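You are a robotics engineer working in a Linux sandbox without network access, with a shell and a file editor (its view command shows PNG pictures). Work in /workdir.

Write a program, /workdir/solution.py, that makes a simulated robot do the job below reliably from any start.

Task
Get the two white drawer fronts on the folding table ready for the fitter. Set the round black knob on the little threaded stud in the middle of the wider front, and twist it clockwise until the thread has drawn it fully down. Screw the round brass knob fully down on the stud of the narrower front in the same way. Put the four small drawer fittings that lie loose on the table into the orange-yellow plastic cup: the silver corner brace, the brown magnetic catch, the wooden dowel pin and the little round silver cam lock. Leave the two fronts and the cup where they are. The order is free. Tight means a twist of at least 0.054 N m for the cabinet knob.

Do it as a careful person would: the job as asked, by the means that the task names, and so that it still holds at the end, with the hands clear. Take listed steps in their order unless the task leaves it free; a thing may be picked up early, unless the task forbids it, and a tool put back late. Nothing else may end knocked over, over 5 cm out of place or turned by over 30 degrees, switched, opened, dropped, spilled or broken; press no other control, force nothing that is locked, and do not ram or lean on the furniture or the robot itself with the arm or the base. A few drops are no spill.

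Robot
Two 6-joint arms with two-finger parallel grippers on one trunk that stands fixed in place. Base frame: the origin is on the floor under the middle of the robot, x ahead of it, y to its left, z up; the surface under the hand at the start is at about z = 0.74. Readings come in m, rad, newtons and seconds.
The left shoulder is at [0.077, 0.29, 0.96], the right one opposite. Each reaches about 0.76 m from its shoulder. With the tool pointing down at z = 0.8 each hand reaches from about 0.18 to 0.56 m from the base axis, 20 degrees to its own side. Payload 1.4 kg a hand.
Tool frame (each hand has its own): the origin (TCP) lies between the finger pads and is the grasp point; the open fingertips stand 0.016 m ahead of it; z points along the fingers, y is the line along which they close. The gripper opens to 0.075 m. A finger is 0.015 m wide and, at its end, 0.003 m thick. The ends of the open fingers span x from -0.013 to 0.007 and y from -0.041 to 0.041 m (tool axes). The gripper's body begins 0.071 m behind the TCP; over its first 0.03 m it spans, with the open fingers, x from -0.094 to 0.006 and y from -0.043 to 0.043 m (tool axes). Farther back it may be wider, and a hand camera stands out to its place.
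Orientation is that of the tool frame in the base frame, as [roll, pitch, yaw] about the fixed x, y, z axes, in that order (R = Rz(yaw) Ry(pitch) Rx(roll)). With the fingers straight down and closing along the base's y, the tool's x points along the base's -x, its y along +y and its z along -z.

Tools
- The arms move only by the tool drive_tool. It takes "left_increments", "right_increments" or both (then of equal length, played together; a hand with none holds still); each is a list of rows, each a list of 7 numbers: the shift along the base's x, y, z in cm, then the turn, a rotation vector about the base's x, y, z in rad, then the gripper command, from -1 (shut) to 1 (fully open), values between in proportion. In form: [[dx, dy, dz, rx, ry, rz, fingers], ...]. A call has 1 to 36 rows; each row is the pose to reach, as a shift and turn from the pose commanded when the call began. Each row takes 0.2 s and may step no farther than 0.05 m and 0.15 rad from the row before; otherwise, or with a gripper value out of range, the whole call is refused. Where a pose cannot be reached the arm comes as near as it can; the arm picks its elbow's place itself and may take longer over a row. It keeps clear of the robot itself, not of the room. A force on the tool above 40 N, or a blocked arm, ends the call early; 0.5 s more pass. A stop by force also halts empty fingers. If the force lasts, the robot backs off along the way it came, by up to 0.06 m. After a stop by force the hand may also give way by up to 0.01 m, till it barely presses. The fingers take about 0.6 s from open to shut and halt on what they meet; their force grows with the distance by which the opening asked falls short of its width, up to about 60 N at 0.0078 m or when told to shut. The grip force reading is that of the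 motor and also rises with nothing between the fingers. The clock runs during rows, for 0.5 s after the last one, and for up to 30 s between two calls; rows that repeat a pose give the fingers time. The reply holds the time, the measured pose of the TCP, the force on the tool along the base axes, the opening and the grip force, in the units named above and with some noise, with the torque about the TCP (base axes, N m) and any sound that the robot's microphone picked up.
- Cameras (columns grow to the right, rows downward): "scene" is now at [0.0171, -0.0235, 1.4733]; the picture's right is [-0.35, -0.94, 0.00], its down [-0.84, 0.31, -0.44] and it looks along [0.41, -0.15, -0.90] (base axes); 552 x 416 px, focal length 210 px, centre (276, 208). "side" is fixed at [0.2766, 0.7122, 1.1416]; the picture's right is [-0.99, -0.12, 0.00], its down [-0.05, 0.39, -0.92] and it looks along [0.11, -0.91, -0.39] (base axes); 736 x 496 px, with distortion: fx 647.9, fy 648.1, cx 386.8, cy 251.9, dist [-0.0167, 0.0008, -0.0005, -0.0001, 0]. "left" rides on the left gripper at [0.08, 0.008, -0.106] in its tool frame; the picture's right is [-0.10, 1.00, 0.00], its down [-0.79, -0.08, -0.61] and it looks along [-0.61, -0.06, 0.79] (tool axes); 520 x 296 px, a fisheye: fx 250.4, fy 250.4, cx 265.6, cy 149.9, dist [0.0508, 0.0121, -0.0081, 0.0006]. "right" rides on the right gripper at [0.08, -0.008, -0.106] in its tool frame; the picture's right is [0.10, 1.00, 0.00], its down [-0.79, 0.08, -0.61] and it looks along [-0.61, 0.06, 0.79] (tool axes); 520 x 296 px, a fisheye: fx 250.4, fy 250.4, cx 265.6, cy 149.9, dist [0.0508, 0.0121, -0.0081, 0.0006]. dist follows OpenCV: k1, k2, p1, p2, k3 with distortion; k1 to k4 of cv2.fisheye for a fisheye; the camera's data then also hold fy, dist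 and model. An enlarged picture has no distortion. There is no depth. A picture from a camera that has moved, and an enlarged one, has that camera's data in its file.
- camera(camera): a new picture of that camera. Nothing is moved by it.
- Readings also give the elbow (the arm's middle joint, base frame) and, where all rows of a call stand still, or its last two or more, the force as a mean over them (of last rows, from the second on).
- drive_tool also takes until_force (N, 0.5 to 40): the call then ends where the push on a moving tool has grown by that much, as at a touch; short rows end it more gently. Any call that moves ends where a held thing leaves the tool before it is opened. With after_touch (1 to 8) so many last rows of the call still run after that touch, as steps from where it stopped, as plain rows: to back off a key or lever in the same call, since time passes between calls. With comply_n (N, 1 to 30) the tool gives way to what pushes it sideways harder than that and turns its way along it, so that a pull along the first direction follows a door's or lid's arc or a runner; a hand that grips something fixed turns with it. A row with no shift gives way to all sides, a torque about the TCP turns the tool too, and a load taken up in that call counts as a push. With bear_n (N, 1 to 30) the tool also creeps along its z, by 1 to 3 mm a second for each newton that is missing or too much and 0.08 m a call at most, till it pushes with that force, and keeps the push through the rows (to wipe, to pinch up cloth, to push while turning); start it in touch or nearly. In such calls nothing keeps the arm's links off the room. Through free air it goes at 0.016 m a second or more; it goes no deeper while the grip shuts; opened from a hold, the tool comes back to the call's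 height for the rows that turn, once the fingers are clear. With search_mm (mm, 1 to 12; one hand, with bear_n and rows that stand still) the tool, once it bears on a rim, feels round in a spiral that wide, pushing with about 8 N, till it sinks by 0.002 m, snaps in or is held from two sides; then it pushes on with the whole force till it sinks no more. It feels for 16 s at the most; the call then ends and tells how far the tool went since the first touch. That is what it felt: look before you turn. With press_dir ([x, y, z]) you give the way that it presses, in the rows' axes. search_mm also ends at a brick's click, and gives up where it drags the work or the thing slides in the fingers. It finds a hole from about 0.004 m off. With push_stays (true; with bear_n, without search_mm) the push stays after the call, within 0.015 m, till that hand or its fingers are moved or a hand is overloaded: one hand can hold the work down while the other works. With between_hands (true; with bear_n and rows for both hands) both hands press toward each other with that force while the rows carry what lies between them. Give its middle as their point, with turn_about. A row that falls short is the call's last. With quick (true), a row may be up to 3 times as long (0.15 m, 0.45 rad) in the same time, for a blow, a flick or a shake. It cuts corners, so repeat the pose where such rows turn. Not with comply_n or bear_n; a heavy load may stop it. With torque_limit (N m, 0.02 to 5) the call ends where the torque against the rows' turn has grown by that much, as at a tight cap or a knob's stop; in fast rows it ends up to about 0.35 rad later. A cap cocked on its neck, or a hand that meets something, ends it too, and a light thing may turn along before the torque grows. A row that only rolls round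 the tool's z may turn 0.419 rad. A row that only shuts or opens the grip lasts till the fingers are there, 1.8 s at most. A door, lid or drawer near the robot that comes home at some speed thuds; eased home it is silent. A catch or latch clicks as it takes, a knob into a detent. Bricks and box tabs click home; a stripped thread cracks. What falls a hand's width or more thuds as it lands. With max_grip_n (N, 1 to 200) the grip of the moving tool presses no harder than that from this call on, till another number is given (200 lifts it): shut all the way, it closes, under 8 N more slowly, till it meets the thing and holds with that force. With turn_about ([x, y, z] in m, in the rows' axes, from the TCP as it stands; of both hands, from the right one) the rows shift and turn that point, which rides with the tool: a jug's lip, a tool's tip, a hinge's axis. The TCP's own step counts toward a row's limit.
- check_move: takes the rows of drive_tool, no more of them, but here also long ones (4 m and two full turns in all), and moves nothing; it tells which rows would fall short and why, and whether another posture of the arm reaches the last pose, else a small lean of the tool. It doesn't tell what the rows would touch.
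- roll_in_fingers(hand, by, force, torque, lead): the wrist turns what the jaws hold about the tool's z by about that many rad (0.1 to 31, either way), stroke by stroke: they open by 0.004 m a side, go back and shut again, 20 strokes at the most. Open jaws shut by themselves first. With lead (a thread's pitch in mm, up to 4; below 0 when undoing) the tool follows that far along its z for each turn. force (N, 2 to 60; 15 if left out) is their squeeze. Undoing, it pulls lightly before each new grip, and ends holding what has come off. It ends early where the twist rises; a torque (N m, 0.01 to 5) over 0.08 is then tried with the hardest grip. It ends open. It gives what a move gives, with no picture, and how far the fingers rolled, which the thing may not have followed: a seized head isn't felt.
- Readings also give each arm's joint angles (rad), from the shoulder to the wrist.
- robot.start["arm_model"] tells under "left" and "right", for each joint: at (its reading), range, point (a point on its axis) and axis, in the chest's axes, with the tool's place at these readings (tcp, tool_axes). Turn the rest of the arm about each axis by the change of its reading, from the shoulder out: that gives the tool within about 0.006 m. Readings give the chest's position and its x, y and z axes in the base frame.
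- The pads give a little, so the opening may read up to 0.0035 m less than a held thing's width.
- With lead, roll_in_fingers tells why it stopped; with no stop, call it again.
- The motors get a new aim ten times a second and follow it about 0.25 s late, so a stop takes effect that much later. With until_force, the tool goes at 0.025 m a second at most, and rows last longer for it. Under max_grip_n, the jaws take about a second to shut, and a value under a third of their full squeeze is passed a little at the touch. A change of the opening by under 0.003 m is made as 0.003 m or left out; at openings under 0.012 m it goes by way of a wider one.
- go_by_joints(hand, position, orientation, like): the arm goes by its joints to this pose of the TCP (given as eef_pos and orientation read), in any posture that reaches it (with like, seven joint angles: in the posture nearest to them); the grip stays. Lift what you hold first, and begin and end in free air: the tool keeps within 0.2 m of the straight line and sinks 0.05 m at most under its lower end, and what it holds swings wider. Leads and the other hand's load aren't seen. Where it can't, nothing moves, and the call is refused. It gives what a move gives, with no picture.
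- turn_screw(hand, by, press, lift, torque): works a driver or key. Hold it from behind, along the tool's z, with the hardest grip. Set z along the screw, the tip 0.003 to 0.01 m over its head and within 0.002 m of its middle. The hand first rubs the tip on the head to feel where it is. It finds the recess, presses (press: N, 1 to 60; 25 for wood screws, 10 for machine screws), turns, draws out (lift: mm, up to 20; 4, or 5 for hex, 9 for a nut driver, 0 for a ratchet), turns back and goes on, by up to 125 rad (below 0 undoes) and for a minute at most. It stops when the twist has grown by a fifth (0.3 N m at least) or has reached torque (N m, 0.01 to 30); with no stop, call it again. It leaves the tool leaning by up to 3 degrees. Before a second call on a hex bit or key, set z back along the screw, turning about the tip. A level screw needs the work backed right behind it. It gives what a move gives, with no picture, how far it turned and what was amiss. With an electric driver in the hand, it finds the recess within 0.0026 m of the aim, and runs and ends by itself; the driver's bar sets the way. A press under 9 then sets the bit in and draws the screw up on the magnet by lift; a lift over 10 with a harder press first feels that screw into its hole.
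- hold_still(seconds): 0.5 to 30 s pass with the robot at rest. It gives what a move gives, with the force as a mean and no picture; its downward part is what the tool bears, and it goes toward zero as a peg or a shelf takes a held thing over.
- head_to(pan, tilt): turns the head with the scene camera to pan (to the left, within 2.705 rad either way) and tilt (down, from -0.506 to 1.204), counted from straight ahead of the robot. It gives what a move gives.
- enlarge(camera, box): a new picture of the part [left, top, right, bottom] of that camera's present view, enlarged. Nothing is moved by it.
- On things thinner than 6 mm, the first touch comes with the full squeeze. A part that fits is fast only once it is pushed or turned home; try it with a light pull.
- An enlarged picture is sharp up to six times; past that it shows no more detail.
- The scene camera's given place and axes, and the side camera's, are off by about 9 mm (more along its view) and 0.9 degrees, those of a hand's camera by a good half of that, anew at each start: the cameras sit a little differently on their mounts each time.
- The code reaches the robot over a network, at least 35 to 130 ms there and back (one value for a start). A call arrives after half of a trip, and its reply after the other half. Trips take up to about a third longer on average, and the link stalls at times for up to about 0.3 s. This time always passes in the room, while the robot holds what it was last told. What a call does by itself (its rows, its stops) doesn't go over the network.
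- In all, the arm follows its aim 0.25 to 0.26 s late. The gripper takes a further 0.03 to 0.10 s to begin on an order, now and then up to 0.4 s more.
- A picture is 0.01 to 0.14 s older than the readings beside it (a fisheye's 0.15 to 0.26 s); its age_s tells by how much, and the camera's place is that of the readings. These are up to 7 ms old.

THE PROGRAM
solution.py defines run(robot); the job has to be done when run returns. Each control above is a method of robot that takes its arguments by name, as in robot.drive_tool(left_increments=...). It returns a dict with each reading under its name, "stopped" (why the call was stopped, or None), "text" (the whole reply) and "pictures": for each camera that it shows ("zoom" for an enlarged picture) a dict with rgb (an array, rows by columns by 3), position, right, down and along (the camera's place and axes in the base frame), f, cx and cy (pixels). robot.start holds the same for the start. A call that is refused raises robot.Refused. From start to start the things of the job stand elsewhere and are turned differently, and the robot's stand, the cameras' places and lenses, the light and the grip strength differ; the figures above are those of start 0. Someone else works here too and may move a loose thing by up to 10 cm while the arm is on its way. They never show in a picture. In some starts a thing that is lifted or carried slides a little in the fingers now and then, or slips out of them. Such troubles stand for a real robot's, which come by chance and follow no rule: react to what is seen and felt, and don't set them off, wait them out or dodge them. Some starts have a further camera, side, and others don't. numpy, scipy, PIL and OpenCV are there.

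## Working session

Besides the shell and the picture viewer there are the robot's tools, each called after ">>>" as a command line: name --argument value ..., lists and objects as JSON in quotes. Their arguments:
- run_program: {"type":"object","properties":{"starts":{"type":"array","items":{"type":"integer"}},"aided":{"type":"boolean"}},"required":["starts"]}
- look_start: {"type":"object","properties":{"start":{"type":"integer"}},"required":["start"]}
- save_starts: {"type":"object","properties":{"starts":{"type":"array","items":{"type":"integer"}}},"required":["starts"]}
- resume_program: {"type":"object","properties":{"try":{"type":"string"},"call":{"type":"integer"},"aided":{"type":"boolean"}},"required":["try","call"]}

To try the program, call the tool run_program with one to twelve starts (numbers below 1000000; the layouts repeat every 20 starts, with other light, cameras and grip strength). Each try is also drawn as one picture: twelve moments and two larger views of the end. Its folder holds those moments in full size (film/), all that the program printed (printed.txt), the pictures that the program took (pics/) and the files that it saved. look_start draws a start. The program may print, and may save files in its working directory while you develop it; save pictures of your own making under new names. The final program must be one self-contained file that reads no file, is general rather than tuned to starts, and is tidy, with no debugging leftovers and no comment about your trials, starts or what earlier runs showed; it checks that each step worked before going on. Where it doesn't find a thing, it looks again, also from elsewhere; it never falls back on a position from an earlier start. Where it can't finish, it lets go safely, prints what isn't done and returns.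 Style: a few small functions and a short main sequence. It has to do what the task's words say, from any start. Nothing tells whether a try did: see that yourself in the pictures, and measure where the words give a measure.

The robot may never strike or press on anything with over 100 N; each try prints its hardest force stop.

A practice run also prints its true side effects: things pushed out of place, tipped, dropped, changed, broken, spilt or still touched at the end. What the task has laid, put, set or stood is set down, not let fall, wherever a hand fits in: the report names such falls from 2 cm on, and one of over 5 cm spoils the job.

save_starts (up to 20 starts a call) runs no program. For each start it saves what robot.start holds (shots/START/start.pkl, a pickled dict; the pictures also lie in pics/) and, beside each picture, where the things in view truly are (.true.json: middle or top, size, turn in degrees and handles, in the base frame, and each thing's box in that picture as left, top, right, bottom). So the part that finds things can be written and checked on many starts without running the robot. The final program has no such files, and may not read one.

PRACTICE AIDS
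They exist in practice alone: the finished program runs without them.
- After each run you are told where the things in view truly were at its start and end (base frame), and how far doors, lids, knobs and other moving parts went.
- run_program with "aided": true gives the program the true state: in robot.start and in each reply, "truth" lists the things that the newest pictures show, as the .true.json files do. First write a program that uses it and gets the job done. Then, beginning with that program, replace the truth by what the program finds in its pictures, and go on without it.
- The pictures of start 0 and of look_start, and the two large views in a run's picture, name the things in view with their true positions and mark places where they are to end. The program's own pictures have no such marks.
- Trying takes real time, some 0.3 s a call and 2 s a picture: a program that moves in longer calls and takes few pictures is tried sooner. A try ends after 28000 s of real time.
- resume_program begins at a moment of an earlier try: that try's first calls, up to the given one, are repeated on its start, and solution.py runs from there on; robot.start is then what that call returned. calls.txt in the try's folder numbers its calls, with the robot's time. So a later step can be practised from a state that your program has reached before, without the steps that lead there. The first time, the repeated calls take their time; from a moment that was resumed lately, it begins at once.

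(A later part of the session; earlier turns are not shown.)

```bash
cd /workdir; cat src/d_plan.py src/dev_log.py
```

```text
# ---------------------------------------------------------------- choosing poses

STAND = Thing("stand", TABLE * UP)         # the plate that carries the arms


@dataclass
class Grasp:
    """A pose of an arm's TCP at a thing, the thing's width between the fingers and their opening round it."""
    arm: Arm
    thing: Thing
    tcp: np.ndarray
    axes: np.ndarray
    width: float
    opening: float

    def adjust_to(self, seen):
        """Go along with the thing to where it is seen."""
        turning = turn((seen.yaw - self.thing.yaw) * UP * (not seen.round))
        self.tcp = seen.place + turning @ (self.tcp - self.thing.place)
        self.thing, self.axes = seen, turning @ self.axes

    def held(self):
        """Points of the thing (tool frame)."""
        origin, axes = frame(self.thing)
        return (np.vstack(SHAPES[self.thing.name]) @ axes.T + origin - self.tcp) @ self.axes

    def landings(self):
        """(cost, lean, tilt) for the leans of the hand in which the knob in it stands or lies at rest."""
        upright = frame(self.thing)[1][:, 2] @ self.axes
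        standing = np.arctan2(-upright[0], -upright[2])
        for tilt in np.sign(standing) * postures(self.thing.name)[:3]:
            lean = np.clip(standing - tilt, *LEANS)
            if abs(standing - tilt - lean) < 0.2:
                yield 1.5 * abs(tilt) + 4 * abs(standing - tilt - lean), lean, tilt


@lru_cache
def hand_points(opening):
    """Points on the fingers, the gripper's body, the wrist and, as the last twelve, the camera (tool frame)."""
    back, share, outer, side = np.array(list(product(np.linspace(0, 0.087, 13), np.linspace(0, 1, 6),
                                                     (0, 1), (-1, 1)))).T
    width = np.interp(back, [0, 0.05, 0.07, 0.087], [0.015, 0.05, 0.072, 0.1])
    thickness = np.interp(back, [0, 0.028, 0.065], [0.003, 0.008, 0.0235])
    fingers = np.column_stack([0.007 - share * width, side * (opening / 2 + outer * thickness), 0.016 - back])
    body = list(product(np.linspace(-0.094, 0.006, 6), np.linspace(-0.045, 0.045, 7), (-0.073, -0.1)))
    wrist = list(product((-0.09, 0), (-0.04, 0.04), (-0.14, -0.18, -0.22)))
    camera = np.array(list(product((-0.016, 0.016), (-0.024, 0, 0.024), (-0.03, 0)))) @ turn([0, -0.66, 0]).T
    return np.vstack([fingers, body, wrist, camera + [0.08, 0, -0.106]])


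def clearance(points, things):
    """The least distance from points of the hand to the things, or from its camera to the table."""
    return np.min([points[..., -12:, 2].min(-1) - TABLE, *(thing.distance(points).min(-1) for thing in things)], 0)


def obstacles(thing, things):
    """All but a thing itself and what it rests on."""
    studs = [Thing("stud", at_height(things[front].place, FACE)) for front in FRONT_OF.values()]
    others = [other for other in things.values() if other.name != thing.name and other.distance(thing.place) > 1e-4]
    return [STAND, *studs, *others]


def underside(points):
    return at_height((points.min(0) + points.max(0)) / 2, points[:, 2].min())


def crowding(room):
    """The cost of having little room."""
    return 150 * np.maximum(0.008 - room, 0) + 600 * np.maximum(0.004 - room, 0)


def cheapest(choices, things, height, outward=0.0):
    """Of these (cost, grasp) pairs, the best one that is in reach from a height above and clear of the things."""
    best, least = None, np.inf
    for cost, grasp in sorted(choices, key=lambda choice: choice[0]):
        if cost >= least:
            break
        arm = grasp.arm
        tcps = grasp.tcp + outward * unit(at_height(grasp.tcp - arm.foot, 0)) + np.outer([0, height], UP)
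        if arm.span(tcps, grasp.axes).max() < LONGEST_SPAN + 0.005:
            descent = grasp.tcp + np.outer([0, 0.02, 0.04], UP)
            room = clearance(descent[:, None] + hand_points(grasp.opening) @ grasp.axes.T, things).min()
            cost += crowding(room)
            if cost < least and all(arm.angles_for(tcp, grasp.axes, spare=0.5) is not None for tcp in tcps):
                best, least = grasp, cost
    if best is None:
        raise Trouble("out of reach")
    return best


def leaning(yaw, lean, roll=0.0):
    return turn(yaw * UP) @ turn([roll, 0, 0]) @ turn([0, -lean, 0]) @ DOWN


def fitting_grasps(arm, part):
    """(cost, grasp) for the ways to take a fitting, with the fingertips on what it lies on."""
    length, breadth, _ = part.size
    across, along = (breadth, [-0.012 * (part.name == "brace"), 0, 0]), (length, [0, 0, 0])    # widths and places
    if part.name == "brace" and part.tilt:                                                  # by one of its legs
        across, along = (0.003, [0.008, 0.0105 * np.sin(part.tilt), 0]), (0.003, [-0.0185, -0.005 * np.sin(part.tilt), 0])
    if part.round:
        ways = [(abs(swing) / 5, arm.bearing(part.place) + swing, across) for swing in np.linspace(-1.6, 1.6, 9)]
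    else:
        ways = [(2 * abs(skew), part.yaw + flip + skew, across) for flip in (0, np.pi) for skew in (0, -0.25, 0.25)]
        ways += [(0.6, part.yaw + quarter, along) for quarter in (-np.pi / 2, np.pi / 2)]
    for (cost, yaw, (width, target)), lean, roll, room in product(ways, np.radians(np.arange(0, 51, 5)),
                                                                  (0, -0.2, 0.2), (0.026, 0.014)):
        axes = leaning(yaw, lean, roll)
        tip = [0.006 * np.sin(lean) - 0.007 * np.cos(lean), 0, abs(roll) * (width + room + 0.006) / 2]
        yield (cost + lean + 2 * abs(roll) + 20 * (0.026 - room),
               Grasp(arm, part, part.to_world(target) + turn(yaw * UP) @ tip - axes @ TIP, axes, width, width + room))


def screwing_grasps(arm, knob):
    """(cost, grasp) for the ways to take a standing knob by its head, on the tool's axis."""
    for swing, room in product(np.linspace(-1.8, 1.8, 13), (0.028, 0.014)):
        yield (abs(swing) / 3 + 20 * (0.028 - room),
               Grasp(arm, knob, knob.place + KNOB_GRIP * UP, arm.facing(knob.place, swing), KNOB_WIDTH, KNOB_WIDTH + room))


def fetching_grasps(arm, knob):
    """(cost, grasp) for the ways to take a fallen or far knob by its head, so as to stand it up elsewhere."""
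    origin, knob_axes = frame(knob)
    head = origin + 0.022 * knob_axes[:, 2]
    quarters = np.arange(0, 4, 0.5) if knob.round else (1, 3)
    for quarter, lean, room in product(quarters, np.linspace(*LEANS, 17)[1:], (0.026, 0.014)):
        axes = leaning(knob.yaw + quarter * np.pi / 2, lean)
        height = -min((axes @ corner)[2] for corner in (TIP, TIP - [0.014, 0, 0]))
        tcp = head + axes[:, 2] * (knob.place[2] + height - head[2]) / axes[2, 2]
        grasp = Grasp(arm, knob, tcp, axes, KNOB_WIDTH, KNOB_WIDTH + room)
        grazing = 3 * max(lean - 0.6, 0)
        yield min(grasp.landings(), default=[np.inf])[0] + abs(lean) / 2 + grazing + 20 * (0.026 - room), grasp


def plan_grasp(arms, grasps, thing, goal, things):
    """The best grasp of a thing that is to be carried to a goal."""
    choices = []
    for arm in arms:
        far = 2 * norm(thing.place - arm.foot) + 10 * max(norm((goal - arm.foot)[:2]) - 0.62, 0)
        choices += [(cost + far, grasp) for cost, grasp in grasps(arm, thing)]
    return cheapest(choices, obstacles(thing, things), HOVER, 0.008)


def plan_release(grasp, cup, fronts):
    """The pose that brings a held fitting low into the cup, clear of its wall."""
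    arm, held, choices = grasp.arm, grasp.held(), []
    hand = np.vstack([held, hand_points(grasp.width + RELEASE_ROOM)])
    spots = np.vstack([grid(np.array([0, 0, z]), 0.007, (9, 9)) for z in (0.008, 0.012, 0.017, 0.023, 0.029, 0.034)])
    spots = spots[norm(spots[:, :2]) < 0.03]
    for swing, lean in product(np.linspace(-0.9, 0.9, 7), np.radians(np.arange(8, 61, 4))):
        axes = arm.facing(cup.place, swing, lean)
        points = hand @ axes.T
        tcps = cup.place + spots - underside(held @ axes.T)
        near = np.maximum(arm.span(tcps, axes), arm.span(tcps + CUP_ENTRY * UP, axes)) < LONGEST_SPAN
        if near.any():
            tcps, lifts = tcps[near], spots[near, 2]
            room = clearance(tcps[:, None] + points, [cup, *fronts])
            costs = 2 * crowding(room) + 20 * lifts + 80 * np.maximum(lifts - 0.017, 0) + 3 * norm(spots[near, :2])
            choices.append((costs.min() + (lean + abs(swing) / 2) / 3,
                            replace(grasp, tcp=tcps[costs.argmin()], axes=axes)))
    return cheapest(choices, [], CUP_ENTRY)


def plan_landing(grasp, front, screwer, things):
    """The pose that puts a fetched knob down on its front, near the screwing arm and upright if it can."""
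    spots = front.to_world(np.array(list(product((-0.38, -0.25, 0.25, 0.38), (-0.2, 0.2), [1]))) * front.size)
    choices = []
    for spot, swing, (cost, lean, tilt) in product(spots, np.linspace(-1.8, 1.8, 9), grasp.landings()):
        yaw = grasp.arm.bearing(spot) + swing
        knob, axes = Thing(grasp.thing.name, spot, yaw + np.copysign(np.pi / 2, tilt), abs(tilt)), leaning(yaw, lean)
        cost += abs(abs(swing) - 1.35 * bool(tilt)) / 3 + 20 * max(norm((spot - screwer.foot)[:2]) - 0.42, 0)
        choices.append((cost, replace(grasp, thing=knob, tcp=spot - underside(grasp.held() @ axes.T), axes=axes)))
    return cheapest(choices, obstacles(knob, things), HOVER)


def swing_range(arm, stud):
    """The widest range of swings, from high to low, that the upright hand can go through on a stud."""
    swings = np.linspace(1.8, -1.8, 19)
    free = [arm.angles_for(stud + 0.04 * UP, arm.facing(stud, swing), spare=1) is not None for swing in swings]
    runs, _ = ndimage.label(free)
    lengths = np.bincount(runs, minlength=2)[1:]
    if lengths.max() < 4:
        raise Trouble("the stud is out of reach")
    return swings[runs == lengths.argmax() + 1][[0, -1]]



import pickle, time
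np.set_printoptions(suppress=True,linewidth=200,precision=4)
_F=open('dev.txt','w')
def log(*a): print(*a,file=_F,flush=True)
def mm(v): return (np.asarray(v)*1000).round(1)
def dg(v): return np.degrees(v).round(1)
class Spy:
    def __init__(s,r):
        s.r=r; s.start=r.start; s.Refused=r.Refused; s.truth={}; s.n=0; s.note(r.start)
    def note(s,o):
        s.seen=o.get('truth') or []
        for t in s.seen: s.truth[t['name']]=t
    def __getattr__(s,k):
        def f(**kw):
            o=getattr(s.r,k)(**kw); s.n+=1; s.note(o)
            if o.get('stopped'): log('   #',s.n,k,'STOP',o['stopped'][:110])
            extra={a:b for a,b in o.items() if not a.startswith(('left','right','chest','head')) and a not in('stopped','text','time','truth','pictures','taken') and k!='enlarge' and not a.startswith('stopped')}
            if extra: log('   #',s.n,k,extra)
            return o
        return f
def tell(robot,near,tag=''):
    log(tag,'#',robot.n,[(t['name'][:6],t['centre'],t['yaw'],t['tilt'],t['foot_top_z'][0]) for t in robot.seen if norm(np.array(t['centre'][:2])-near[:2])<0.04])
def state(arm,tag):
    p,R=arm.pose(); log(tag,'#',arm.robot.n,'t',arm.reading['time'],'tcp',mm(p),'z',dg(R[:2,2]),'j6',arm.read('joint angles')[6],'F',arm.read('force'),'T',arm.read('wrist_torque'),'w',arm.read('width'),arm.read('gripper_force'))
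DATA=[]
def keep(tag,v,robot,**more):
    if tag=='calib': return
    DATA.append(dict(tag=tag,n=robot.n,png=cv2.imencode('.jpg',v.rgb.astype(np.uint8),[cv2.IMWRITE_JPEG_QUALITY,97,cv2.IMWRITE_JPEG_SAMPLING_FACTOR,cv2.IMWRITE_JPEG_SAMPLING_FACTOR_444])[1],free=cv2.imencode('.png',v.free)[1],f=v.f,centre=v.centre,place=v.place,axes=v.axes,truth=robot.seen,known=dict(robot.truth),meta=getattr(v,'meta',None),**more))
def dump(robot):
    pickle.dump(DATA,open('data.pkl','wb')); pickle.dump({k:v for k,v in robot.start.items() if k!='pictures'},open('start.pkl','wb'))
```

```bash
cd /workdir; cat src/e_job.py
```

```text
# ---------------------------------------------------------------- the steps

def calibrate(arm, fronts):
    """Learn the arm's errors from views of both fronts, and the first time the camera's mount."""
    front, other = sorted(fronts, key=lambda front: norm(front.place - arm.foot))
    middle = at_height(front.place, FACE)
    short = middle + 0.14 * at_height(arm.foot - middle, 0)
    arm.errors, arm.doubt = np.zeros(len(DOUBT)), DOUBT
    arm.grip(FULL_OPENING)
    arm.travel(short + 0.16 * UP, arm.facing(middle, 0, 0.25))
    arm.learn_errors(front)
    if not arm.knows_mount:
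        across = front.yaw + np.pi / 2 + np.pi * np.round((arm.bearing(middle) - front.yaw) / np.pi - 0.5)
        axes = turn(across * UP) @ DOWN
        arm.move(middle - axes @ [-0.04, 0, 0.055], axes)
        arm.learn_mount()
        log('mount', arm.side, mm(arm.mount))  #dev
        arm.doubt = DOUBT
    for height, swing, lean in ((0.11, 0.8, 0), (0.11, -0.8, 0), (0.1, 0, 0), (0.16, 0, 0.45)):
        arm.travel(short + height * UP, arm.facing(middle, swing, lean))
        arm.learn_errors(front, reach=24)
    arm.overlook(other.place)
    arm.learn_errors(other, (0.003, 0.03))
    arm.knows_mount = arm.calibrated = True


def touch_down(arm, tcp, axes, deepest):
    """Sink to a pose and on till the hand is held up. Gives how far above the pose that is."""
    for depth in np.arange(0.001, deepest, 0.003):
        arm.move(tcp - depth * UP, axes, stride=0.003)
        height = arm.pose()[0][2] - tcp[2]
        state(arm, f'  down {mm(depth)} {mm(height)}')  #dev
        if height + depth > 0.0017:
            arm.bear(0.002 - height - depth)
            return height
    raise Trouble("the hand has touched nothing")


def holds(grasp):
    return max(grasp.width - 0.005, 0.001) < grasp.arm.read("width") < grasp.width + 0.002


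def check_held(grasp):
    if not holds(grasp):
        raise Trouble("it is not in the fingers")


def close_on(grasp):
    grasp.arm.grip(0, max_grip_n=GRIP_FORCE)
    state(grasp.arm, '  gripped')  #dev
    check_held(grasp)


def let_go(arm, room):
    arm.load = None
    arm.grip(min(arm.read("width") + room, FULL_OPENING))


def pick_low(grasp):
    """Take a thing with the fingertips on what it lies on."""
    arm = grasp.arm
    arm.grip(grasp.opening)
    for height, go in ((HOVER, arm.travel), (0.03, arm.move)):
        go(grasp.tcp + height * UP, grasp.axes)
        view = arm.look(LOOK_BOX)
        keep(grasp.thing.name, view, arm.robot)  #dev
        grasp.adjust_to(spot(view, grasp.thing))
    arm.settle(grasp.tcp + 0.016 * UP, grasp.axes, within=0.0015)
    height = touch_down(arm, grasp.tcp, grasp.axes, 0.016)
    if height > 0.014:
        raise Trouble("the fingertips do not get down beside it")
    sight = grasp.thing.place + grasp.thing.size * UP / 2 - view.place
    grasp.adjust_to(replace(grasp.thing, place=grasp.thing.place + sight * height / sight[2]))
    log('  touch', mm(height), 'lean', dg(np.arccos(-grasp.axes[2, 2])), 'off', mm(grasp.tcp - arm.pose()[0]))  #dev
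    if norm(grasp.tcp - arm.pose()[0]) > 0.0035:
        arm.move(grasp.tcp + 0.008 * UP, grasp.axes)
        touch_down(arm, grasp.tcp, grasp.axes, 0.008)
    close_on(grasp)


def set_down(grasp):
    """Put what the hand holds down at a pose, and let it go."""
    arm = grasp.arm
    arm.rise()
    arm.travel(grasp.tcp + HOVER * UP, grasp.axes)
    arm.move(grasp.tcp + 0.025 * UP, grasp.axes)
    touch_down(arm, grasp.tcp, grasp.axes, 0.016)
    let_go(arm, 0.016)
    arm.move(grasp.tcp + 0.04 * UP, grasp.axes)
    arm.rise()


def lower(arm, z):
    """Sink in short steps to a height, or till the hand or its load rests on something."""
    height, stalls = arm.pose()[0][2] - z, 0
    while stalls < 5 and height > 0.002 + 0.005 * stalls:
        arm.bear(0.004)
        before, height = height, arm.pose()[0][2] - z
        stalls = stalls + 1 if before - height < 0.001 else 0
        state(arm, f'  in cup {mm(arm.pose()[0] - arm.goal)}')  #dev


def put_in_cup(job, name):
    cup = job.things["cup"]
    grasp = job.take(job.look_at(name), job.arms, fitting_grasps, cup)
    arm = grasp.arm
    release = plan_release(grasp, cup, job.fronts)
    back = 0.1 * max(np.arccos(-release.axes[2, 2]) - 0.3, 0) * unit(arm.foot - release.tcp)
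    arm.travel(arm.above(release.tcp + back, release.axes), release.axes)
    view = arm.look()
    keep('cup', view, arm.robot)  #dev
    check_held(grasp)
    place, _ = fit_round(view, spot(view, cup, 0.04, 0.25), np.eye(3), (0.01, 0.01, 0.006, 0, 0))
    release = plan_release(grasp, Thing("cup", place), job.fronts)
    log('  release lean', dg(np.arccos(-release.axes[2, 2])), 'low', mm((release.tcp + grasp.held() @ release.axes.T)[:, 2].min() - place[2]), 'cup', mm(place), mm(cup.place), 'room', mm(clearance(release.tcp + hand_points(grasp.width + RELEASE_ROOM) @ release.axes.T, [Thing('cup', place)])))  #dev
    arm.move(release.tcp + CUP_ENTRY * UP, release.axes)
    arm.settle(release.tcp + 0.045 * UP, release.axes, within=0.002)
    arm.goal = release.tcp  #dev
    lower(arm, release.tcp[2])
    if (arm.pose()[0] + grasp.held() @ release.axes.T)[:, 2].min() > place[2] + 0.045:
        raise Trouble("the hand does not get into the cup")
    arm.look(); tell(arm.robot, place, '  ')  #dev
    let_go(arm, RELEASE_ROOM)
    arm.move(release.tcp + CUP_ENTRY * UP, release.axes)
    arm.rise()
    del job.things[name]


def see_knob(arm, knob, reach=0.006):
    """A standing knob just under the hand."""
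    view = arm.look(NEAR_BOX)
    keep(knob.name, view, arm.robot)  #dev
    foot, _ = fit_round(view, spot(view, knob, reach), np.eye(3), (0.005, 0.005, 0.004, 0.008, 0.008))
    if foot[2] < knob.place[2] - 0.011:
        raise Trouble("it does not stand on its foot")
    return Thing(knob.name, foot)


def pick_knob(grasp):
    """Take a standing knob by its head, on the tool's axis."""
    arm = grasp.arm
    arm.grip(grasp.opening)
    arm.travel(grasp.tcp + HOVER * UP, grasp.axes)
    grasp.adjust_to(spot(arm.look(LOOK_BOX), grasp.thing))
    arm.move(grasp.tcp + 0.02 * UP, grasp.axes)
    grasp.adjust_to(see_knob(arm, grasp.thing))
    arm.settle(grasp.tcp, grasp.axes)
    grasp.adjust_to(see_knob(arm, grasp.thing))
    if norm((grasp.tcp - arm.pose()[0]) * [1, 1, 0.4]) > 0.0012:
        arm.settle(grasp.tcp, grasp.axes)
    close_on(grasp)


def fetch(job, name, screwer):
    """The knob, standing near the screwing arm; one that has fallen over or lies too far is stood on its front."""
    front = job.things[FRONT_OF[name]]
    for arms in (job.arms, *[[screwer]] * 5):
        knob = job.look_at(name)
        if not knob.tilt and norm((knob.place - screwer.foot)[:2]) < 0.475:
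            return knob
        grasp = job.take(knob, arms, fetching_grasps, front)
        grasp.arm.overlook(front.place)
        landing = plan_landing(grasp, grasp.arm.learn_errors(front, LOOSE), screwer, job.things)
        log('  landing', mm(landing.thing.place), dg(landing.thing.tilt), 'z', dg(landing.axes[:2, 2]))  #dev
        check_held(grasp)
        set_down(landing)
        grasp.arm.look(); tell(job.robot, landing.thing.place, '  landed')  #dev
        job.things[name] = landing.thing
    raise Trouble("it does not get to stand")


def twist(arm, pivot, angle, lead=LEAD, step=0.08, **options):
    """Turn the hand about an upright axis, clockwise if the angle is above 0. Gives how far it has turned."""
    tcp, axes = arm.pose()
    angles = angle * np.append(np.linspace(0, 1, int(abs(angle) / step) + 2)[1:], 1)
    arm.follow(arm.path_through([(pivot + turn(-a * UP) @ (tcp - pivot) - a * lead * UP, turn(-a * UP) @ axes)
                                 for a in angles]), **options)
    short = turn_vector(arm.pose()[1] @ axes.T @ turn(angle * UP))[2]
    return angle - (short if short > -1 else short + 2 * np.pi)


def held_knob(grasp, view):
    """The foot and the upright axis of the knob in the fingers."""
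    check_held(grasp)
    tcp, axes = grasp.arm.pose()
    knob = spot(view, Thing(grasp.thing.name, tcp + axes @ [0, 0, KNOB_GRIP]), 0.007)
    foot, knob_axes = fit_round(view, knob, axes @ DOWN, (0.004, 0.002, 0.004, 0.015, 0.1))
    log('  in hand', mm((foot - tcp) @ axes), dg((axes.T @ knob_axes)[:2, 2]), 'tcp', mm(tcp))  #dev
    return foot, knob_axes[:, 2]


def set_on_stud(grasp, front, swing):
    """Stand the held knob upright on its stud. Gives the stud's place."""
    arm, above = grasp.arm, at_height(front.place, FACE + 0.075)
    arm.travel(above, arm.facing(above, swing))
    stud = arm.learn_errors(front, LOOSE).place + front.size * UP
    arm.settle(stud + 0.062 * UP, arm.facing(stud, swing), within=0.001)
    view = arm.look(NEAR_BOX)
    keep('stud', view, arm.robot, pose=arm.pose())  #dev
    tell(arm.robot, stud, f'  stud {mm(stud)}')  #dev
    stud = spot(view, Thing("stud", stud), 0.004, 0.2).place
    foot, upright = held_knob(grasp, view)
    for _ in range(5):
        tcp, axes = arm.pose()
        righting = turn(np.cross(upright, UP))
        tcp, axes = stud + STUD_HEIGHT * UP + righting @ (tcp - foot), righting @ axes
        arm.settle(tcp + 0.005 * UP, axes, within=0.0005)
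        foot, upright = held_knob(grasp, arm.look(NEAR_BOX))
        tell(arm.robot, stud, f'  over {mm(foot - stud)}')  #dev
        if norm((foot - stud)[:2]) < 0.0015:
            touch_down(arm, tcp, axes, 0.008)
            check_held(grasp)
            return stud
    raise Trouble("the knob does not stay over the stud")


def see_on_stud(arm, name, front):
    """The front, the foot of the knob on its stud and the gap between them."""
    front = arm.learn_errors(front, LOOSE)
    foot = see_knob(arm, Thing(name, at_height(front.place, FACE + STUD_HEIGHT / 2)), 0.012).place
    gap = foot[2] - front.place[2] - front.size[2]
    tell(arm.robot, foot, f'  gap {mm(gap)} foot {mm(foot)} front {mm(front.place)} {dg(front.yaw)}')  #dev
    return Thing(front.name, at_height(foot, TABLE), front.yaw), foot, gap


def swing_back(arm, swing):
    """Let the knob go and swing the hand back round it."""
    arm.grip(KNOB_OPENING)
    tcp, axes = arm.pose()
    back = arm.facing(tcp).T @ axes
    twist(arm, tcp, np.arctan2(-back[1, 0], back[0, 0]) - swing, lead=0, step=0.12)


def tighten(arm, front, foot, room):
    """Turn in small steps till the front begins to turn along: that takes about three times the twist asked.

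    Gives whether it did, and how far the hand has turned."""
    before, turned = arm.learn_errors(front, LOOSE).yaw, 0.0
    for _ in range(int(room / FINE_TURN)):
        turned += twist(arm, foot, FINE_TURN)
        along = before - arm.learn_errors(front, LOOSE).yaw
        tell(arm.robot, foot, f'    fine {turned:.2f} along {dg(along)} T {arm.read("wrist_torque")} F {arm.read("force")}')  #dev
        if along > 0.022 or arm.read("wrist_torque")[2] > MOST_TORQUE:
            return True, turned
    return False, turned


def run_down(job, arm, name, swings):
    """Turn the knob on its stud, stroke by stroke, till it is seated and tight."""
    front, stroke = job.things[FRONT_OF[name]], swings[0] - swings[1] - 0.05
    for _ in range(int(18 / stroke) + 2):
        swing_back(arm, swings[0])
        front, foot, gap = see_on_stud(arm, name, front)
        log('  to turn', round(job.to_turn[name], 2), round(gap / LEAD, 2))  #dev
        if gap < job.to_turn[name] * LEAD - 0.0035:
            del job.to_turn[name]
            raise Trouble("the thread has not taken")
        to_turn = np.clip(job.to_turn[name], gap / LEAD - 1.8, gap / LEAD + 1.5)
        grasp = Grasp(arm, Thing(name, foot), foot + KNOB_GRIP * UP, arm.facing(foot, swings[0]), KNOB_WIDTH, KNOB_OPENING)
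        arm.settle(grasp.tcp, grasp.axes, within=0.0007)
        close_on(grasp)
        arm.bear(PRESS)
        turned = twist(arm, foot, min(stroke, to_turn - 0.15), torque_limit=0.05) if to_turn > 0.25 else 0
        job.to_turn[name], tight = to_turn - turned, False
        state(arm, f'  stroke {turned:.2f}')  #dev
        if turned < stroke - 0.1 and job.to_turn[name] < 1.5:
            tight, turned = tighten(arm, front, foot, min(stroke - turned, 1.0))
            job.to_turn[name] -= turned
        arm.bear(-PRESS)
        if tight:
            arm.grip(KNOB_OPENING)
            front, _, gap = see_on_stud(arm, name, front)
            if gap < 0.003:
                return
    raise Trouble("the knob does not get tight")


def screw_on(job, name):
    front = job.things[FRONT_OF[name]]
    stud = at_height(front.place, FACE)
    arm = min(job.arms, key=lambda arm: norm(stud - arm.foot))
    if name in job.to_turn and norm((job.things[name].place - stud)[:2]) < 0.02:
        swings = swing_range(job.ready(arm), stud)
        arm.grip(KNOB_OPENING)
        for height, go in ((0.1, arm.travel), (0.055, arm.move)):
            go(stud + height * UP, arm.facing(stud, swings[0]))
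    else:
        grasp, swings = job.take(fetch(job, name, arm), [arm], screwing_grasps, front), swing_range(arm, stud)
        log('  swings', swings)  #dev
        stud = set_on_stud(grasp, front, swings[0])
        arm.bear(PRESS)
        arm.load, job.things[name], job.to_turn[name] = None, Thing(name, stud), STUD_HEIGHT / LEAD
        arm.look(NEAR_BOX); tell(arm.robot, stud, '  pressed'); state(arm, '  pressed')  #dev
        job.to_turn[name] -= twist(arm, stud, swings[0] - swings[1] - 0.1)
        arm.look(NEAR_BOX); tell(arm.robot, stud, '  turned'); state(arm, '  turned')  #dev
        arm.bear(-PRESS)
    run_down(job, arm, name, swings)
    arm.rise()


def withdraw(arm):
    """Put back what the hand still holds, open it and take it out of the way."""
    with suppress(Trouble, arm.robot.Refused):
        if arm.load and holds(arm.load):
            set_down(arm.load)
    with suppress(Trouble, arm.robot.Refused):
        let_go(arm, 0.016)
        arm.park()
    arm.calibrated = False


class Job:
    """What is known of the table, and what is left to do."""

    def __init__(self, robot):
        self.robot, self.arms = robot, [Arm(robot, "left"), Arm(robot, "right")]
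        self.to_do, self.failures = [*FITTINGS, *FRONT_OF], Counter()
        self.things, self.fronts, self.first_views = {}, [], []
        self.lifted, self.missed = [], []  # things as they lay when they were taken, or tried in vain
        self.to_turn = {}                  # for each knob on its stud, how far it should still turn

    def at_hand(self):
        """What is in sight and not done, in order; what has failed twice waits for the others."""
        names = [name for name in (*FITTINGS, *FRONT_OF) if name in self.things and name in (*FITTINGS, *self.to_do)]
        return sorted((name for name in names if self.failures[name] < TRIES), key=lambda name: self.failures[name] // 2)

    def missing(self):
        return [name for name in self.to_do if name not in self.things and self.failures[name] < TRIES]

    def ready(self, arm):
        """Get the other arm out of the way, and this one calibrated."""
        for other in self.arms:
            if other is not arm:
                other.park()
        if not arm.calibrated:
            calibrate(arm, self.fronts)
        return arm

    def look_at(self, name):
        """A thing as last seen or, if it has been handled and so may have fallen, as a hand camera shows it now."""
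        thing = self.things[name]
        if all(other.name != name for other in self.lifted + self.missed):
            return thing
        arm = self.ready(min(self.arms, key=lambda arm: norm(thing.place - arm.foot)))
        arm.overlook(thing.place, CRUISE)
        view = arm.look(LOOK_BOX)
        keep('look ' + name, view, self.robot)  #dev
        found = [pair for tilt in postures(name) for pair in candidates([view], name, [thing.place], 0.04, 1, tilt)]
        log('  look', name, [(round(s, 2), *mm(t.place).round().astype(int).tolist(), round(np.degrees(t.yaw)), round(np.degrees(t.tilt))) for s, t in found]); tell(self.robot, thing.place, '   ')  #dev
        score, seen = max(found, key=lambda pair: pair[0], default=(0, thing))
        if score < 0.35:
            self.missed.append(thing)
            raise Trouble("it is not where it was")
        return resting(view, seen, self.fronts)

    def take(self, thing, arms, grasps, goal):
        """Pick a thing up, with the arm and the grasp that best take it to a goal. Gives the grasp."""
        grasp = plan_grasp(arms, grasps, thing, goal.place, self.things)
        if not grasp.arm.calibrated:
            self.ready(grasp.arm)
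            return self.take(thing, arms, grasps, goal)
        log('  grasp', grasp.arm.side, mm(grasp.tcp), 'z', dg(grasp.axes[:2, 2]), 'y', dg(grasp.axes[:, 1]), mm(grasp.opening), 'tilt', dg(thing.tilt))  #dev
        self.ready(grasp.arm)
        self.missed.append(thing)
        (pick_knob if grasps is screwing_grasps else pick_low)(grasp)
        self.lifted.append(self.missed.pop())
        grasp.arm.load = grasp
        grasp.arm.rise()
        check_held(grasp)
        return grasp

    def doubt(self, thing):
        """What tells against a match: it was tried in vain, or it was there before the real thing was moved."""
        def here(others):
            return [other for other in others if other.name == thing.name and norm(other.place - thing.place) < 0.03]

        moved = thing.tilt or any(other.name == thing.name for other in self.lifted)
        if moved and not here(self.lifted + self.missed):
            return max(refine(self.first_views, thing, 0.008, yaw_step(thing))[0] - 0.3, 0)
        return 0.12 * len(here(self.missed))

    def search(self, views, names, spots):
        """Add the named things that these views show to the known ones, the clearest first."""
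        found = []
        for name in names:
            may_have_fallen = name in self.to_do and self.failures[name]
            for tilt in postures(name) if may_have_fallen else [0]:
                for score, thing in candidates(views, name, spots, 0.05, 8, tilt):
                    thing = resting(best_view(views, thing.place), thing, self.fronts)
                    if name == "cup" or any(norm((thing.place - arm.foot)[:2]) < 0.7 for arm in self.arms):
                        found.append((score - self.doubt(thing), thing))
        for score, thing in sorted(found, key=lambda pair: -pair[0]):
            least = 0.42 if thing.name in self.to_do else SURE_SCORES.get(thing.name, 0.42)
            if score > least and not any(map(thing.overlaps, self.things.values())):
                self.things.setdefault(thing.name, thing)
        for name in names: log('  found', name, [(round(s, 2), *mm(t.place).round().astype(int).tolist(), round(np.degrees(t.yaw)), *([f't{np.degrees(t.tilt):.0f}'] if t.tilt else []), *('*' if t is self.things.get(name) else '')) for s, t in sorted(found, key=lambda p: -p[0]) if t.name == name][:4])  #dev

    def survey(self, pan):
        """Find with the head camera what is on the table, and so also that the fittings done have left it."""
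        for arm in self.arms:
            arm.park()
        self.fronts, tiles, middle = head_views(self.robot, pan)
        self.things, self.first_views = {front.name: front for front in self.fronts}, self.first_views or tiles
        for names in (["cup"], [*FITTINGS, *FRONT_OF]):
            self.search(tiles, names, grid(middle, 0.09, (7, 9)))
        for name in self.to_turn:
            self.things.setdefault(name, Thing(name, at_height(self.things[FRONT_OF[name]].place, FACE)))
        if "cup" not in self.things:
            raise Trouble("the cup is not in sight")

    def look_closer(self):
        """Look for what is missing with the hand cameras: where it was last taken, round the cup and the fronts.

        What is not found so is to be looked at once more where it was last tried."""
        lost = {thing.name: thing for thing in self.lifted if thing.name in self.missing()}
        for thing, arm in product((*lost.values(), self.things["cup"], *self.fronts), self.arms):
            if self.missing() and abs(arm.bearing(thing.place)) < 1.1:
                self.ready(arm).overlook(thing.place)
                view = arm.look()
                keep('closer', view, arm.robot)  #dev
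                self.search([view], self.missing(), grid(thing.place, 0.09, (5, 5)))
        self.things.update({thing.name: thing for thing in self.missed if thing.name in self.missing()})
        self.failures.update(self.missing())


def run(robot):
    robot = Spy(robot); t0 = time.time()  #dev
    job = Job(robot)
    for pan in (0, 0, 0.15, -0.15) * 4:
        name = "survey"
        try:
            job.survey(pan)
            job.look_closer()
            if not job.at_hand() and not job.missing():
                break
            for name in job.at_hand():
                log('==', name, robot.n, round(time.time() - t0), max(a.reading['time'] for a in job.arms))  #dev
                (put_in_cup if name in FITTINGS else screw_on)(job, name)
                job.to_do = [other for other in job.to_do if other != name]
        except (Trouble, robot.Refused) as trouble:
            print(f"{name}: {trouble}")
            log('TROUBLE', name, trouble, robot.n)  #dev
            job.failures[name] += 1
            for arm in job.arms:
                withdraw(arm)
        finally:  #dev
            dump(robot)  #dev
    for arm in job.arms:
        withdraw(arm)
    print(f"Not done: {', '.join(job.to_do)}." if job.to_do else "Done.")
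    log('END', job.to_do, round(time.time() - t0))  #dev
```

```bash
cd /workdir; sed -n 140,195p src/a_core.py; cat ld.py t_look.py ed.py mk.sh sh.sh src/dev_drop2.py; ls
```

```text
def rim(fronts):
    """Points along the edges of the fronts' faces, and the edges' directions (anticlockwise)."""
    unit_corners = np.array([[-0.5, -0.5, 1], [0.5, -0.5, 1], [0.5, 0.5, 1], [-0.5, 0.5, 1]])
    corners = np.array([front.to_world(unit_corners * (front.size - BEVELS)) for front in fronts])
    sides = (np.roll(corners, -1, 1) - corners).reshape(-1, 1, 3)
    points = corners.reshape(-1, 1, 3) + np.linspace(0.04, 0.96, 40)[:, None] * sides
    return points.reshape(-1, 3), np.repeat(unit(sides[:, 0]), 40, 0)


def white_edges(view, points, directions, reach, twist):
    """Where the white face ends near these rim points: pixels, outward normals and which were seen.

    The lower edge of a front's side is told from the upper one by the dimmer white within it."""
    pixels = view.pixels(points, twist)
    along = unit(view.pixels(points + 1e-3 * directions, twist) - pixels)
    normals = np.column_stack([-along[:, 1], along[:, 0]])
    half_side = np.maximum(((view.pixels(points - (FACE - TABLE) / 2 * UP, twist) - pixels) * normals).sum(1), 4)
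    offsets = np.arange(-reach - 3, reach + 3.1, 0.5)
    lines = pixels[:, None] + offsets[:, None] * normals[:, None]
    white, within = (sample(view.rgb.min(2), at) for at in (lines, lines - (half_side[:, None] * normals)[:, None]))
    free = ndimage.minimum_filter1d(sample(view.free, lines), 13, axis=1) > 0.99
    drop = -ndimage.gaussian_filter1d(white, 1.6, axis=1, order=1) * free
    response = drop * white * within ** 2 / (white.max(1)[:, None] + 1) ** 4
    shifts, heights = peak_offsets(response[:, 5:-5], offsets[5:-5])
    return pixels + shifts[:, None] * normals, normals, (heights > 0.012) & free[:, len(offsets) // 2]


def fit_fronts(view, fronts, camera_play, front_play, reach=36):
    """Move the camera and the fronts, each within its play (m, rad), till the edges agree with the picture.

    Gives the camera's twist, its covariance and the fronts as moved."""
    spread = np.concatenate([np.repeat(camera_play, 3), np.tile(np.repeat(front_play, [2, 1]), len(fronts))])
    changes = np.zeros(len(spread))

    def moved(trial):
        return [front.shifted(change) for front, change in zip(fronts, trial[6:].reshape(-1, 3))]

    def misfit(trial):
        gaps = ((view.pixels(rim(moved(trial))[0], trial[:6]) - edges) * normals).sum(1)
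        return np.append(gaps[seen], trial / spread)

    for search in np.geomspace(reach, 3, 6):
        edges, normals, seen = white_edges(view, *rim(moved(changes)), search, changes[:6])
        fit = least_squares(misfit, changes, loss="cauchy", f_scale=max(search / 6, 0.7), x_scale=spread, xtol=1e-4)
        changes = fit.x
    in_sight = (sample(view.free, view.pixels(rim(moved(changes))[0], changes[:6])) > 0.99).sum()
    if (abs(fit.fun[:seen.sum()]) < 1.2).sum() < max(0.65 * in_sight, 20):
        raise Trouble("the front's edges are not where they were")
    return changes[:6], np.linalg.inv(fit.jac.T @ fit.jac + np.diag(spread ** -2.0))[:6, :6], moved(changes)


def fingertip_pixels(view, expected):
    """The two dark fingertips against a white front, near where they are expected."""
    grey, tips = view.rgb.mean(2), []
    across = unit(expected[1] - expected[0])
    ahead = np.array([across[1], -across[0]])
import pickle,glob,os
from mont import mont
for f in ('a_core','b_arm','c_see','d_plan'):
    if os.path.exists(f'/workdir/src/{f}.py'): exec(compile(open(f'/workdir/src/{f}.py').read(),f,'exec'))
def log(*a): pass
def keep(*a,**k): pass
def mm(v): return (np.asarray(v)*1000).round(1)
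def dg(v): return np.degrees(v).round(1)
np.set_printoptions(suppress=True,precision=3,linewidth=200)
def load(run):
    out=[]
    for d in pickle.load(open(f'{run}/data.pkl','rb')):
        v=View.__new__(View); v.rgb=cv2.imdecode(d['png'],1).astype(np.float32); v.free=cv2.imdecode(d['free'],0)
        v.f,v.centre,v.place,v.axes=d['f'],d['centre'],d['place'],d['axes']; d['v']=v; out.append(d)
    return out
def bgr(v): return np.ascontiguousarray(np.clip(v.rgb if hasattr(v,'rgb') else v,0,255)[...,::-1].astype(np.uint8))
def crop(v,P,r,size=130):
    u=v.pixels(P); k=r*v.f/norm(P-v.place); return cv2.resize(cv2.getRectSubPix(bgr(v),(int(2*k),int(2*k)),tuple(map(float,u))),(size,size),interpolation=cv2.INTER_CUBIC)
NOM={'wide front':(.41,-.16),'narrow front':(.4,.14),'cup':(.56,-.01),'catch':(.54,-.13),'brace':(.54,-.2),'dowel':(.53,.11),'cam lock':(.53,.18),'black knob':(.27,-.1),'brass knob':(.27,.08)}
OFF={11:(.1,.05),12:(.1,.05),4:(.05,-.1),14:(.05,-.1),16:(-.05,-.1),19:(-.05,-.1),1:(.05,.05),7:(0,-.1),10:(0,-.05),13:(.05,-.05),17:(.05,-.05),15:(.05,0)}
def world(run):
    o=OFF.get(int(run.split('start')[1])%20,(0,0))
    return {n:Thing(n,at_height(np.add(p,o),TABLE),np.pi/2*('front' in n)) for n,p in NOM.items()}
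def tiles_of(run,D):
    if '/006_' in run:
        W=world(run); tw,_,_=fit_fronts(D[0]['v'],[W['wide front'],W['narrow front']],(0.02,0.03),(1e-4,1e-4),24)
        vs=[d['v'] for d in D[1:5]]
        for v in vs: v.nudge(tw)
        return vs
    return [d['v'] for d in D if d['tag']=='tile'][:4]
def tint_at(v,P,r=2):
    usual = np.median(tints(np.log(v.rgb[::8, ::8] + 10))[v.free[::8, ::8] > 0], 0)
    u=v.pixels(P).round().astype(int)
    return np.median(tints(np.log(v.rgb[u[1]-r:u[1]+r+1,u[0]-r:u[0]+r+1]+10)).reshape(-1,3),0)-usual
from ld import *
import sys
def draw(im,v,th,col):
    o,a=frame(th); px,_,_=outline(v,sorted([p@a.T+o for p in SHAPES[th.name]],key=lambda p:-norm(p.mean(0)-v.place)))
    for p in px[::3]: cv2.circle(im,tuple(np.rint(p).astype(int)),0,col,-1)
if __name__=='__main__':
  ims=[];L=[]
  for run in sys.argv[1:]:
    for d in load('runs/'+run):
        if d['tag'].startswith('look '):
            v=d['v']; name=d['tag'][5:]; im=bgr(v); nm={'brace':'corner brace','catch':'magnetic catch','dowel':'dowel pin','cam lock':'cam lock'}.get(name,'cabinet knob')
            T=[t for t in d['truth'] if t['name']==nm]; 
            if T:
                t=min(T,key=lambda t:norm(v.pixels(np.array(t['centre']))-260)); P=at_height(t['centre'],FACE if t['centre'][2]>.766 else TABLE)
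                c=[p for tl in postures(name) for p in candidates([v],name,[P],0.04,1,tl)]
                print(run,d['n'],name,t['centre'],t['yaw'],t['tilt'],[(round(s,2),round(np.degrees(x.yaw)),round(np.degrees(x.tilt))) for s,x in c],'tint',tint_at(v,P+0.6*SIZES[name][2]*UP) if 0<v.pixels(P).min() and v.pixels(P).max()<500 else '')
                if c: draw(im,v,max(c,key=lambda p:p[0])[1],(0,255,0))
            ims.append(cv2.resize(im,None,fx=.75,fy=.75)); L.append(f"{run[9:]} {d['n']} {name}")
  mont(ims[:12],4,'/tmp/m.png',L[:12])
def sub(p,a,b,n=1):
    p='/workdir/src/'+p; s=open(p).read()
    assert s.count(a)==n,(p,a,s.count(a))
    open(p,'w').write(s.replace(a,b))
def between(p,a,b,new):
    p='/workdir/src/'+p; s=open(p).read(); i=s.index(a); j=s.index(b,i) if b else len(s); open(p,'w').write(s[:i]+new+s[j:])
#!/bin/bash
# mk.sh [final | extra.py]
cd /workdir/src
if [ "$1" = final ]; then cat a_core.py b_arm.py c_see.py d_plan.py e_job.py | grep -v '#dev$' > ../solution.py
else cat a_core.py b_arm.py c_see.py d_plan.py dev_log.py e_job.py $1 > ../solution.py; fi
python3 -m py_compile ../solution.py && wc -l ../solution.py
#!/bin/bash
# sh.sh run_start pattern(start) [lines]
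grep -v "learn \|surprise\|settled\|  down \|in cup\|    fine\|stroke\|to turn\|^mount\|^fronts" runs/$1/dev.txt | awk -v p="$2" '$0~p{f=1} f' | head -${3:-60} | sed "s/'//g" | cut -c1-${4:-190}


_take=Job.take; _todrop={'cam lock','brace','black knob','brass knob'}
def take(self,name,*a):
    g=_take(self,name,*a)
    if name in _todrop:
        _todrop.discard(name); arm=g.arm; rng=np.random.default_rng(int(abs(arm.pose()[0][0])*1e6))
        h=rng.uniform(0.03,0.08); arm.move(g.tcp+h*UP,turn(rng.normal(0,0.1,3))@g.axes if 'knob' in name else g.axes); arm.load=None; arm.grip(0.07); self.robot.hold_still(seconds=2)
        raise Trouble(f'dropped for practice {h:.3f}')
    return g
Job.take=take
__pycache__
base.py
ed.py
fit1.py
fit2.py
fit3.py
kin.py
ld.py
mk.sh
mont.py
pics
runs
sh.sh
shots
solution.py
src
src_old1
src_old2
src_old3
src_old4
src_old5
start0
t_a.py
t_br.py
t_cal.py
t_cal2.py
t_cam.py
t_cam2.py
t_cup.py
t_cup2.py
t_det.py
t_dim.py
t_dim2.py
t_eng.py
t_fall.py
t_fetch.py
t_knob.py
t_last.py
t_look.py
t_low.py
t_mkcal.py
t_plan.py
t_post.py
t_spot.py
t_stud.py
t_surv.py
t_v.py
t_w.py
tab.py
```

```bash
cd /workdir; grep -n "TROUBLE\|look \|==\|found brace\|grasp\|gripped\|spot brace\|touch" runs/017_start103/dev.txt | cut -c1-220 | head -120
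```

```text
6:  found brace [(0.73, 547, -189, 740, 2, '*'), (0.44, 474, -19, 759, 3), (0.41, 533, 125, 740, 2), (0.4, 432, 278, 759, 185)]
9:== dowel 8 122 7.8
23:  grasp left [524.3 120.4 757. ] z [14.8  0.3] y [-1.2 57.3  0. ] 35.5 tilt 0.0
28:  touch 2.9 lean 15.0 off [-1.2  0.1 -0.1]
29:  gripped # 43 t 85.6 tcp [528.9 121.9 759.9] z [14.6 -0.3] j6 0.344 F [-4.6  1.4  2.3] T [-0.03 -0.06  0.03] w 0.008 35.7
47:== cam lock 68 279 124.1
48:  grasp left [524.1 191.8 756.8] z [ 9.7 -2.3] y [13.  55.8  0. ] 41.0 tilt 0.0
53:  touch 2.9 lean 10.0 off [-2.7  1.1  0. ]
54:  gripped # 80 t 142.1 tcp [527.1 192.6 759.6] z [ 9.7 -2.7] j6 -0.01 F [ 0.3 -1.2  2.1] T [0.08 0.01 0.03] w 0.0136 25.2
71:== catch 103 370 177.8
85:  grasp right [ 550.8 -119.2  757. ] z [14.8  1.3] y [-5.2 57.1  0. ] 42.0 tilt 0.0
90:  touch 1.8 lean 15.0 off [-2.8  1.4 -0.2]
91:  gripped # 139 t 237.8 tcp [ 542.1 -122.1  759. ] z [14.9  0.3] j6 0.398 F [1.7 0.7 2.5] T [-0.05  0.07  0.02] w 0.0152 24.8
109:== brace 164 510 275.5
110:  grasp right [ 531.9 -190.   756.8] z [9.9 0.4] y [-2.4 57.2  0. ] 42.0 tilt 0.0
111:   spot brace 0.65 [-1.7 -4.2] -0.0
112:   spot brace 0.16 [-12.9   1.7] 4.0
113:TROUBLE brace the brace is not where it was 171
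119:  found brace [(0.76, 551, -248, 740, 6, '*'), (0.45, 474, -19, 759, 2), (0.38, 432, 279, 759, 184), (0.35, 337, -32, 740, 270, 't-90')]
122:== brace 181 578 293.4
135:  look brace [(0.42, 531, -253, 740, 180, 0), (0.36, 528, -224, 740, 92, 90), (0.44, 537, -251, 740, 190, -90)]
137:  grasp right [ 525.6 -242.6  756.5] z [4.9 0.9] y [-9.9 56.4  0. ] 29.0 tilt -90.0
138:   spot brace 0.35 [ 3.3 -1.3] 186.5
139:   spot brace 0.3 [-1.3 -2.7] 186.5
142:TROUBLE brace the fingertips do not get down beside it 222
148:  found brace [(0.52, 555, -252, 740, 1, 't90', '*'), (0.48, 567, -256, 740, -4), (0.41, 475, -18, 759, -3), (0.4, 354, 276, 759, 179)]
151:== black knob 232 746 405.9
164:  grasp right [273.9 -95.  770. ] z [0. 0.] y [-39.6  41.4   0. ] 60.0 tilt 0.0
171:  gripped # 264 t 481.7 tcp [274.3 -92.6 767.7] z [-0.1 -0.1] j6 0.075 F [-2.3 -1.8  0.7] T [ 0.   -0.04  0.01] w 0.0308 23.8
199:  gripped # 303 t 549.1 tcp [ 414.6 -150.8  794.9] z [-0.2  0.1] j6 -1.613 F [-1.6  0.   2.5] T [-0.02 -0.06 -0.01] w 0.0308 25.1
208:  gripped # 318 t 589.4 tcp [ 415.1 -150.   792.3] z [-0.  -0.2] j6 -1.62 F [-2.  -0.4  0.8] T [-0.03 -0.11  0.  ] w 0.0304 24.5
217:  gripped # 336 t 635.5 tcp [ 415.2 -149.7  788.8] z [-0.4 -0.1] j6 -1.616 F [-0.4  1.4  2.1] T [-0.02  0.04 -0.04] w 0.0304 25.1
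242:== brass knob 362 1137 665.6
255:  grasp left [269.5  85.2 770. ] z [0. 0.] y [41. 40.  0.] 60.0 tilt 0.0
262:  gripped # 397 t 720.0 tcp [268.   83.7 768.7] z [-0.4  0.1] j6 -0.019 F [-1.5  2.6  0.2] T [-0.05 -0.05  0.  ] w 0.0308 22.1
290:  gripped # 433 t 782.2 tcp [398.5 149.8 794.3] z [ 0.3 -0.2] j6 1.67 F [ 1.6 -1.6  2.5] T [0.12 0.05 0.03] w 0.0308 25.2
299:  gripped # 448 t 823.4 tcp [398.6 152.9 791.5] z [-0.1 -0.1] j6 1.67 F [-0.5 -0.7  1.7] T [0.1  0.02 0.  ] w 0.0304 25.1
308:  gripped # 464 t 865.6 tcp [397.9 153.4 788.4] z [-0.3 -0.1] j6 1.67 F [-0.1  0.   1.9] T [-0.06 -0.31  0.1 ] w 0.0304 25.2
332:== brace 490 1476 896.1
333:  look brace [(0.42, 540, -256, 740, 273, 0), (0.65, 556, -254, 740, 0, 90), (0.42, 548, -262, 740, 270, -90)]
335:  grasp right [ 561.8 -243.6  756.8] z [9.9 0. ] y [ 0.  57.3  0. ] 29.0 tilt 90.0
336:   spot brace 0.7 [-1.6 -0.1] 0.0
337:   spot brace 0.71 [0.5 1. ] 0.0
340:  touch 2.8 lean 10.0 off [-2.   0.5 -0.1]
341:  gripped # 506 t 923.5 tcp [ 560.9 -244.7  759.8] z [10.  -0.1] j6 0.178 F [3.7 0.1 2.2] T [-0.09  0.04  0.  ] w 0.0116 22.2
342:TROUBLE brace it is not in the fingers 506
348:  found brace [(0.49, 340, 34, 759, 85, '*'), (0.44, 526, 330, 740, 94, 't90'), (0.42, 420, -159, 759, 276), (0.39, 536, 334, 740, 90)]
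351:== brace 516 1568 933.1
364:  look brace [(0.36, 342, 36, 759, 264, 0), (0.5, 337, 45, 759, 88, 90), (0.52, 335, -17, 759, 268, -90)]
378:  grasp right [333.6 -41.7 756. ] z [0. 0.] y [-57.3   1.5   0. ] 29.0 tilt -90.0
379:   spot brace 0.46 [-3.9 20.7] 267.0
380:   spot brace 0.49 [  2.4 -11.2] 267.5
383:TROUBLE brace the fingertips do not get down beside it 571
389:  found brace [(0.49, 347, -20, 759, 0, 't90', '*'), (0.49, 347, -28, 740, 268, 't-90'), (0.42, 530, -221, 740, -2, 't-90'), (0.42, 344, -27, 759, 271)]
392:== brace 581 1746 1065.3
405:  look brace [(0.22, 320, -30, 759, 256, 0), (0.46, 358, -18, 759, -2, 90), (0.47, 339, -39, 759, 262, -90)]
407:  grasp right [337.7 -36.7 756. ] z [0. 0.] y [-56.7   8.    0. ] 29.0 tilt -90.0
408:   spot brace 0.54 [-3.2  3.4] 268.5
409:   spot brace 0.37 [-0.5  1.7] 275.0
412:TROUBLE brace the fingertips do not get down beside it 614
418:  found brace [(0.44, 486, -24, 759, 1, '*'), (0.35, 553, -249, 740, -2, 't90'), (0.34, 430, 30, 759, 90, 't-90'), (0.33, 349, -20, 759, 0, 't90')]
421:== brace 624 1886 1160.0
434:  look brace [(0.33, 488, -27, 759, 180, 0), (0.35, 481, -48, 759, 266, 90), (0.36, 474, -39, 759, 175, -90)]
436:  grasp right [463.8 -28.  775.8] z [ 9.9 -0.9] y [ 5.  57.1  0. ] 29.0 tilt -90.0
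437:   spot brace 0.44 [ 2.9 10.8] 175.5
438:   spot brace 0.4 [-5.1  1.1] 179.0
441:  touch 2.4 lean 10.0 off [-2.6 -0.7 -0.1]
442:  gripped # 659 t 1248.7 tcp [461.7 -16.3 778.2] z [10.1 -0.3] j6 0.682 F [2.4 1.3 2.8] T [-0.1   0.06  0.01] w 0.0 39.0
443:TROUBLE brace it is not in the fingers 659
449:  found brace [(0.46, 426, -161, 759, 283), (0.44, 478, -24, 759, 176, 't-90', '*'), (0.43, 478, -23, 759, 176, 't-90'), (0.39, 337, -267, 759, 264)]
```

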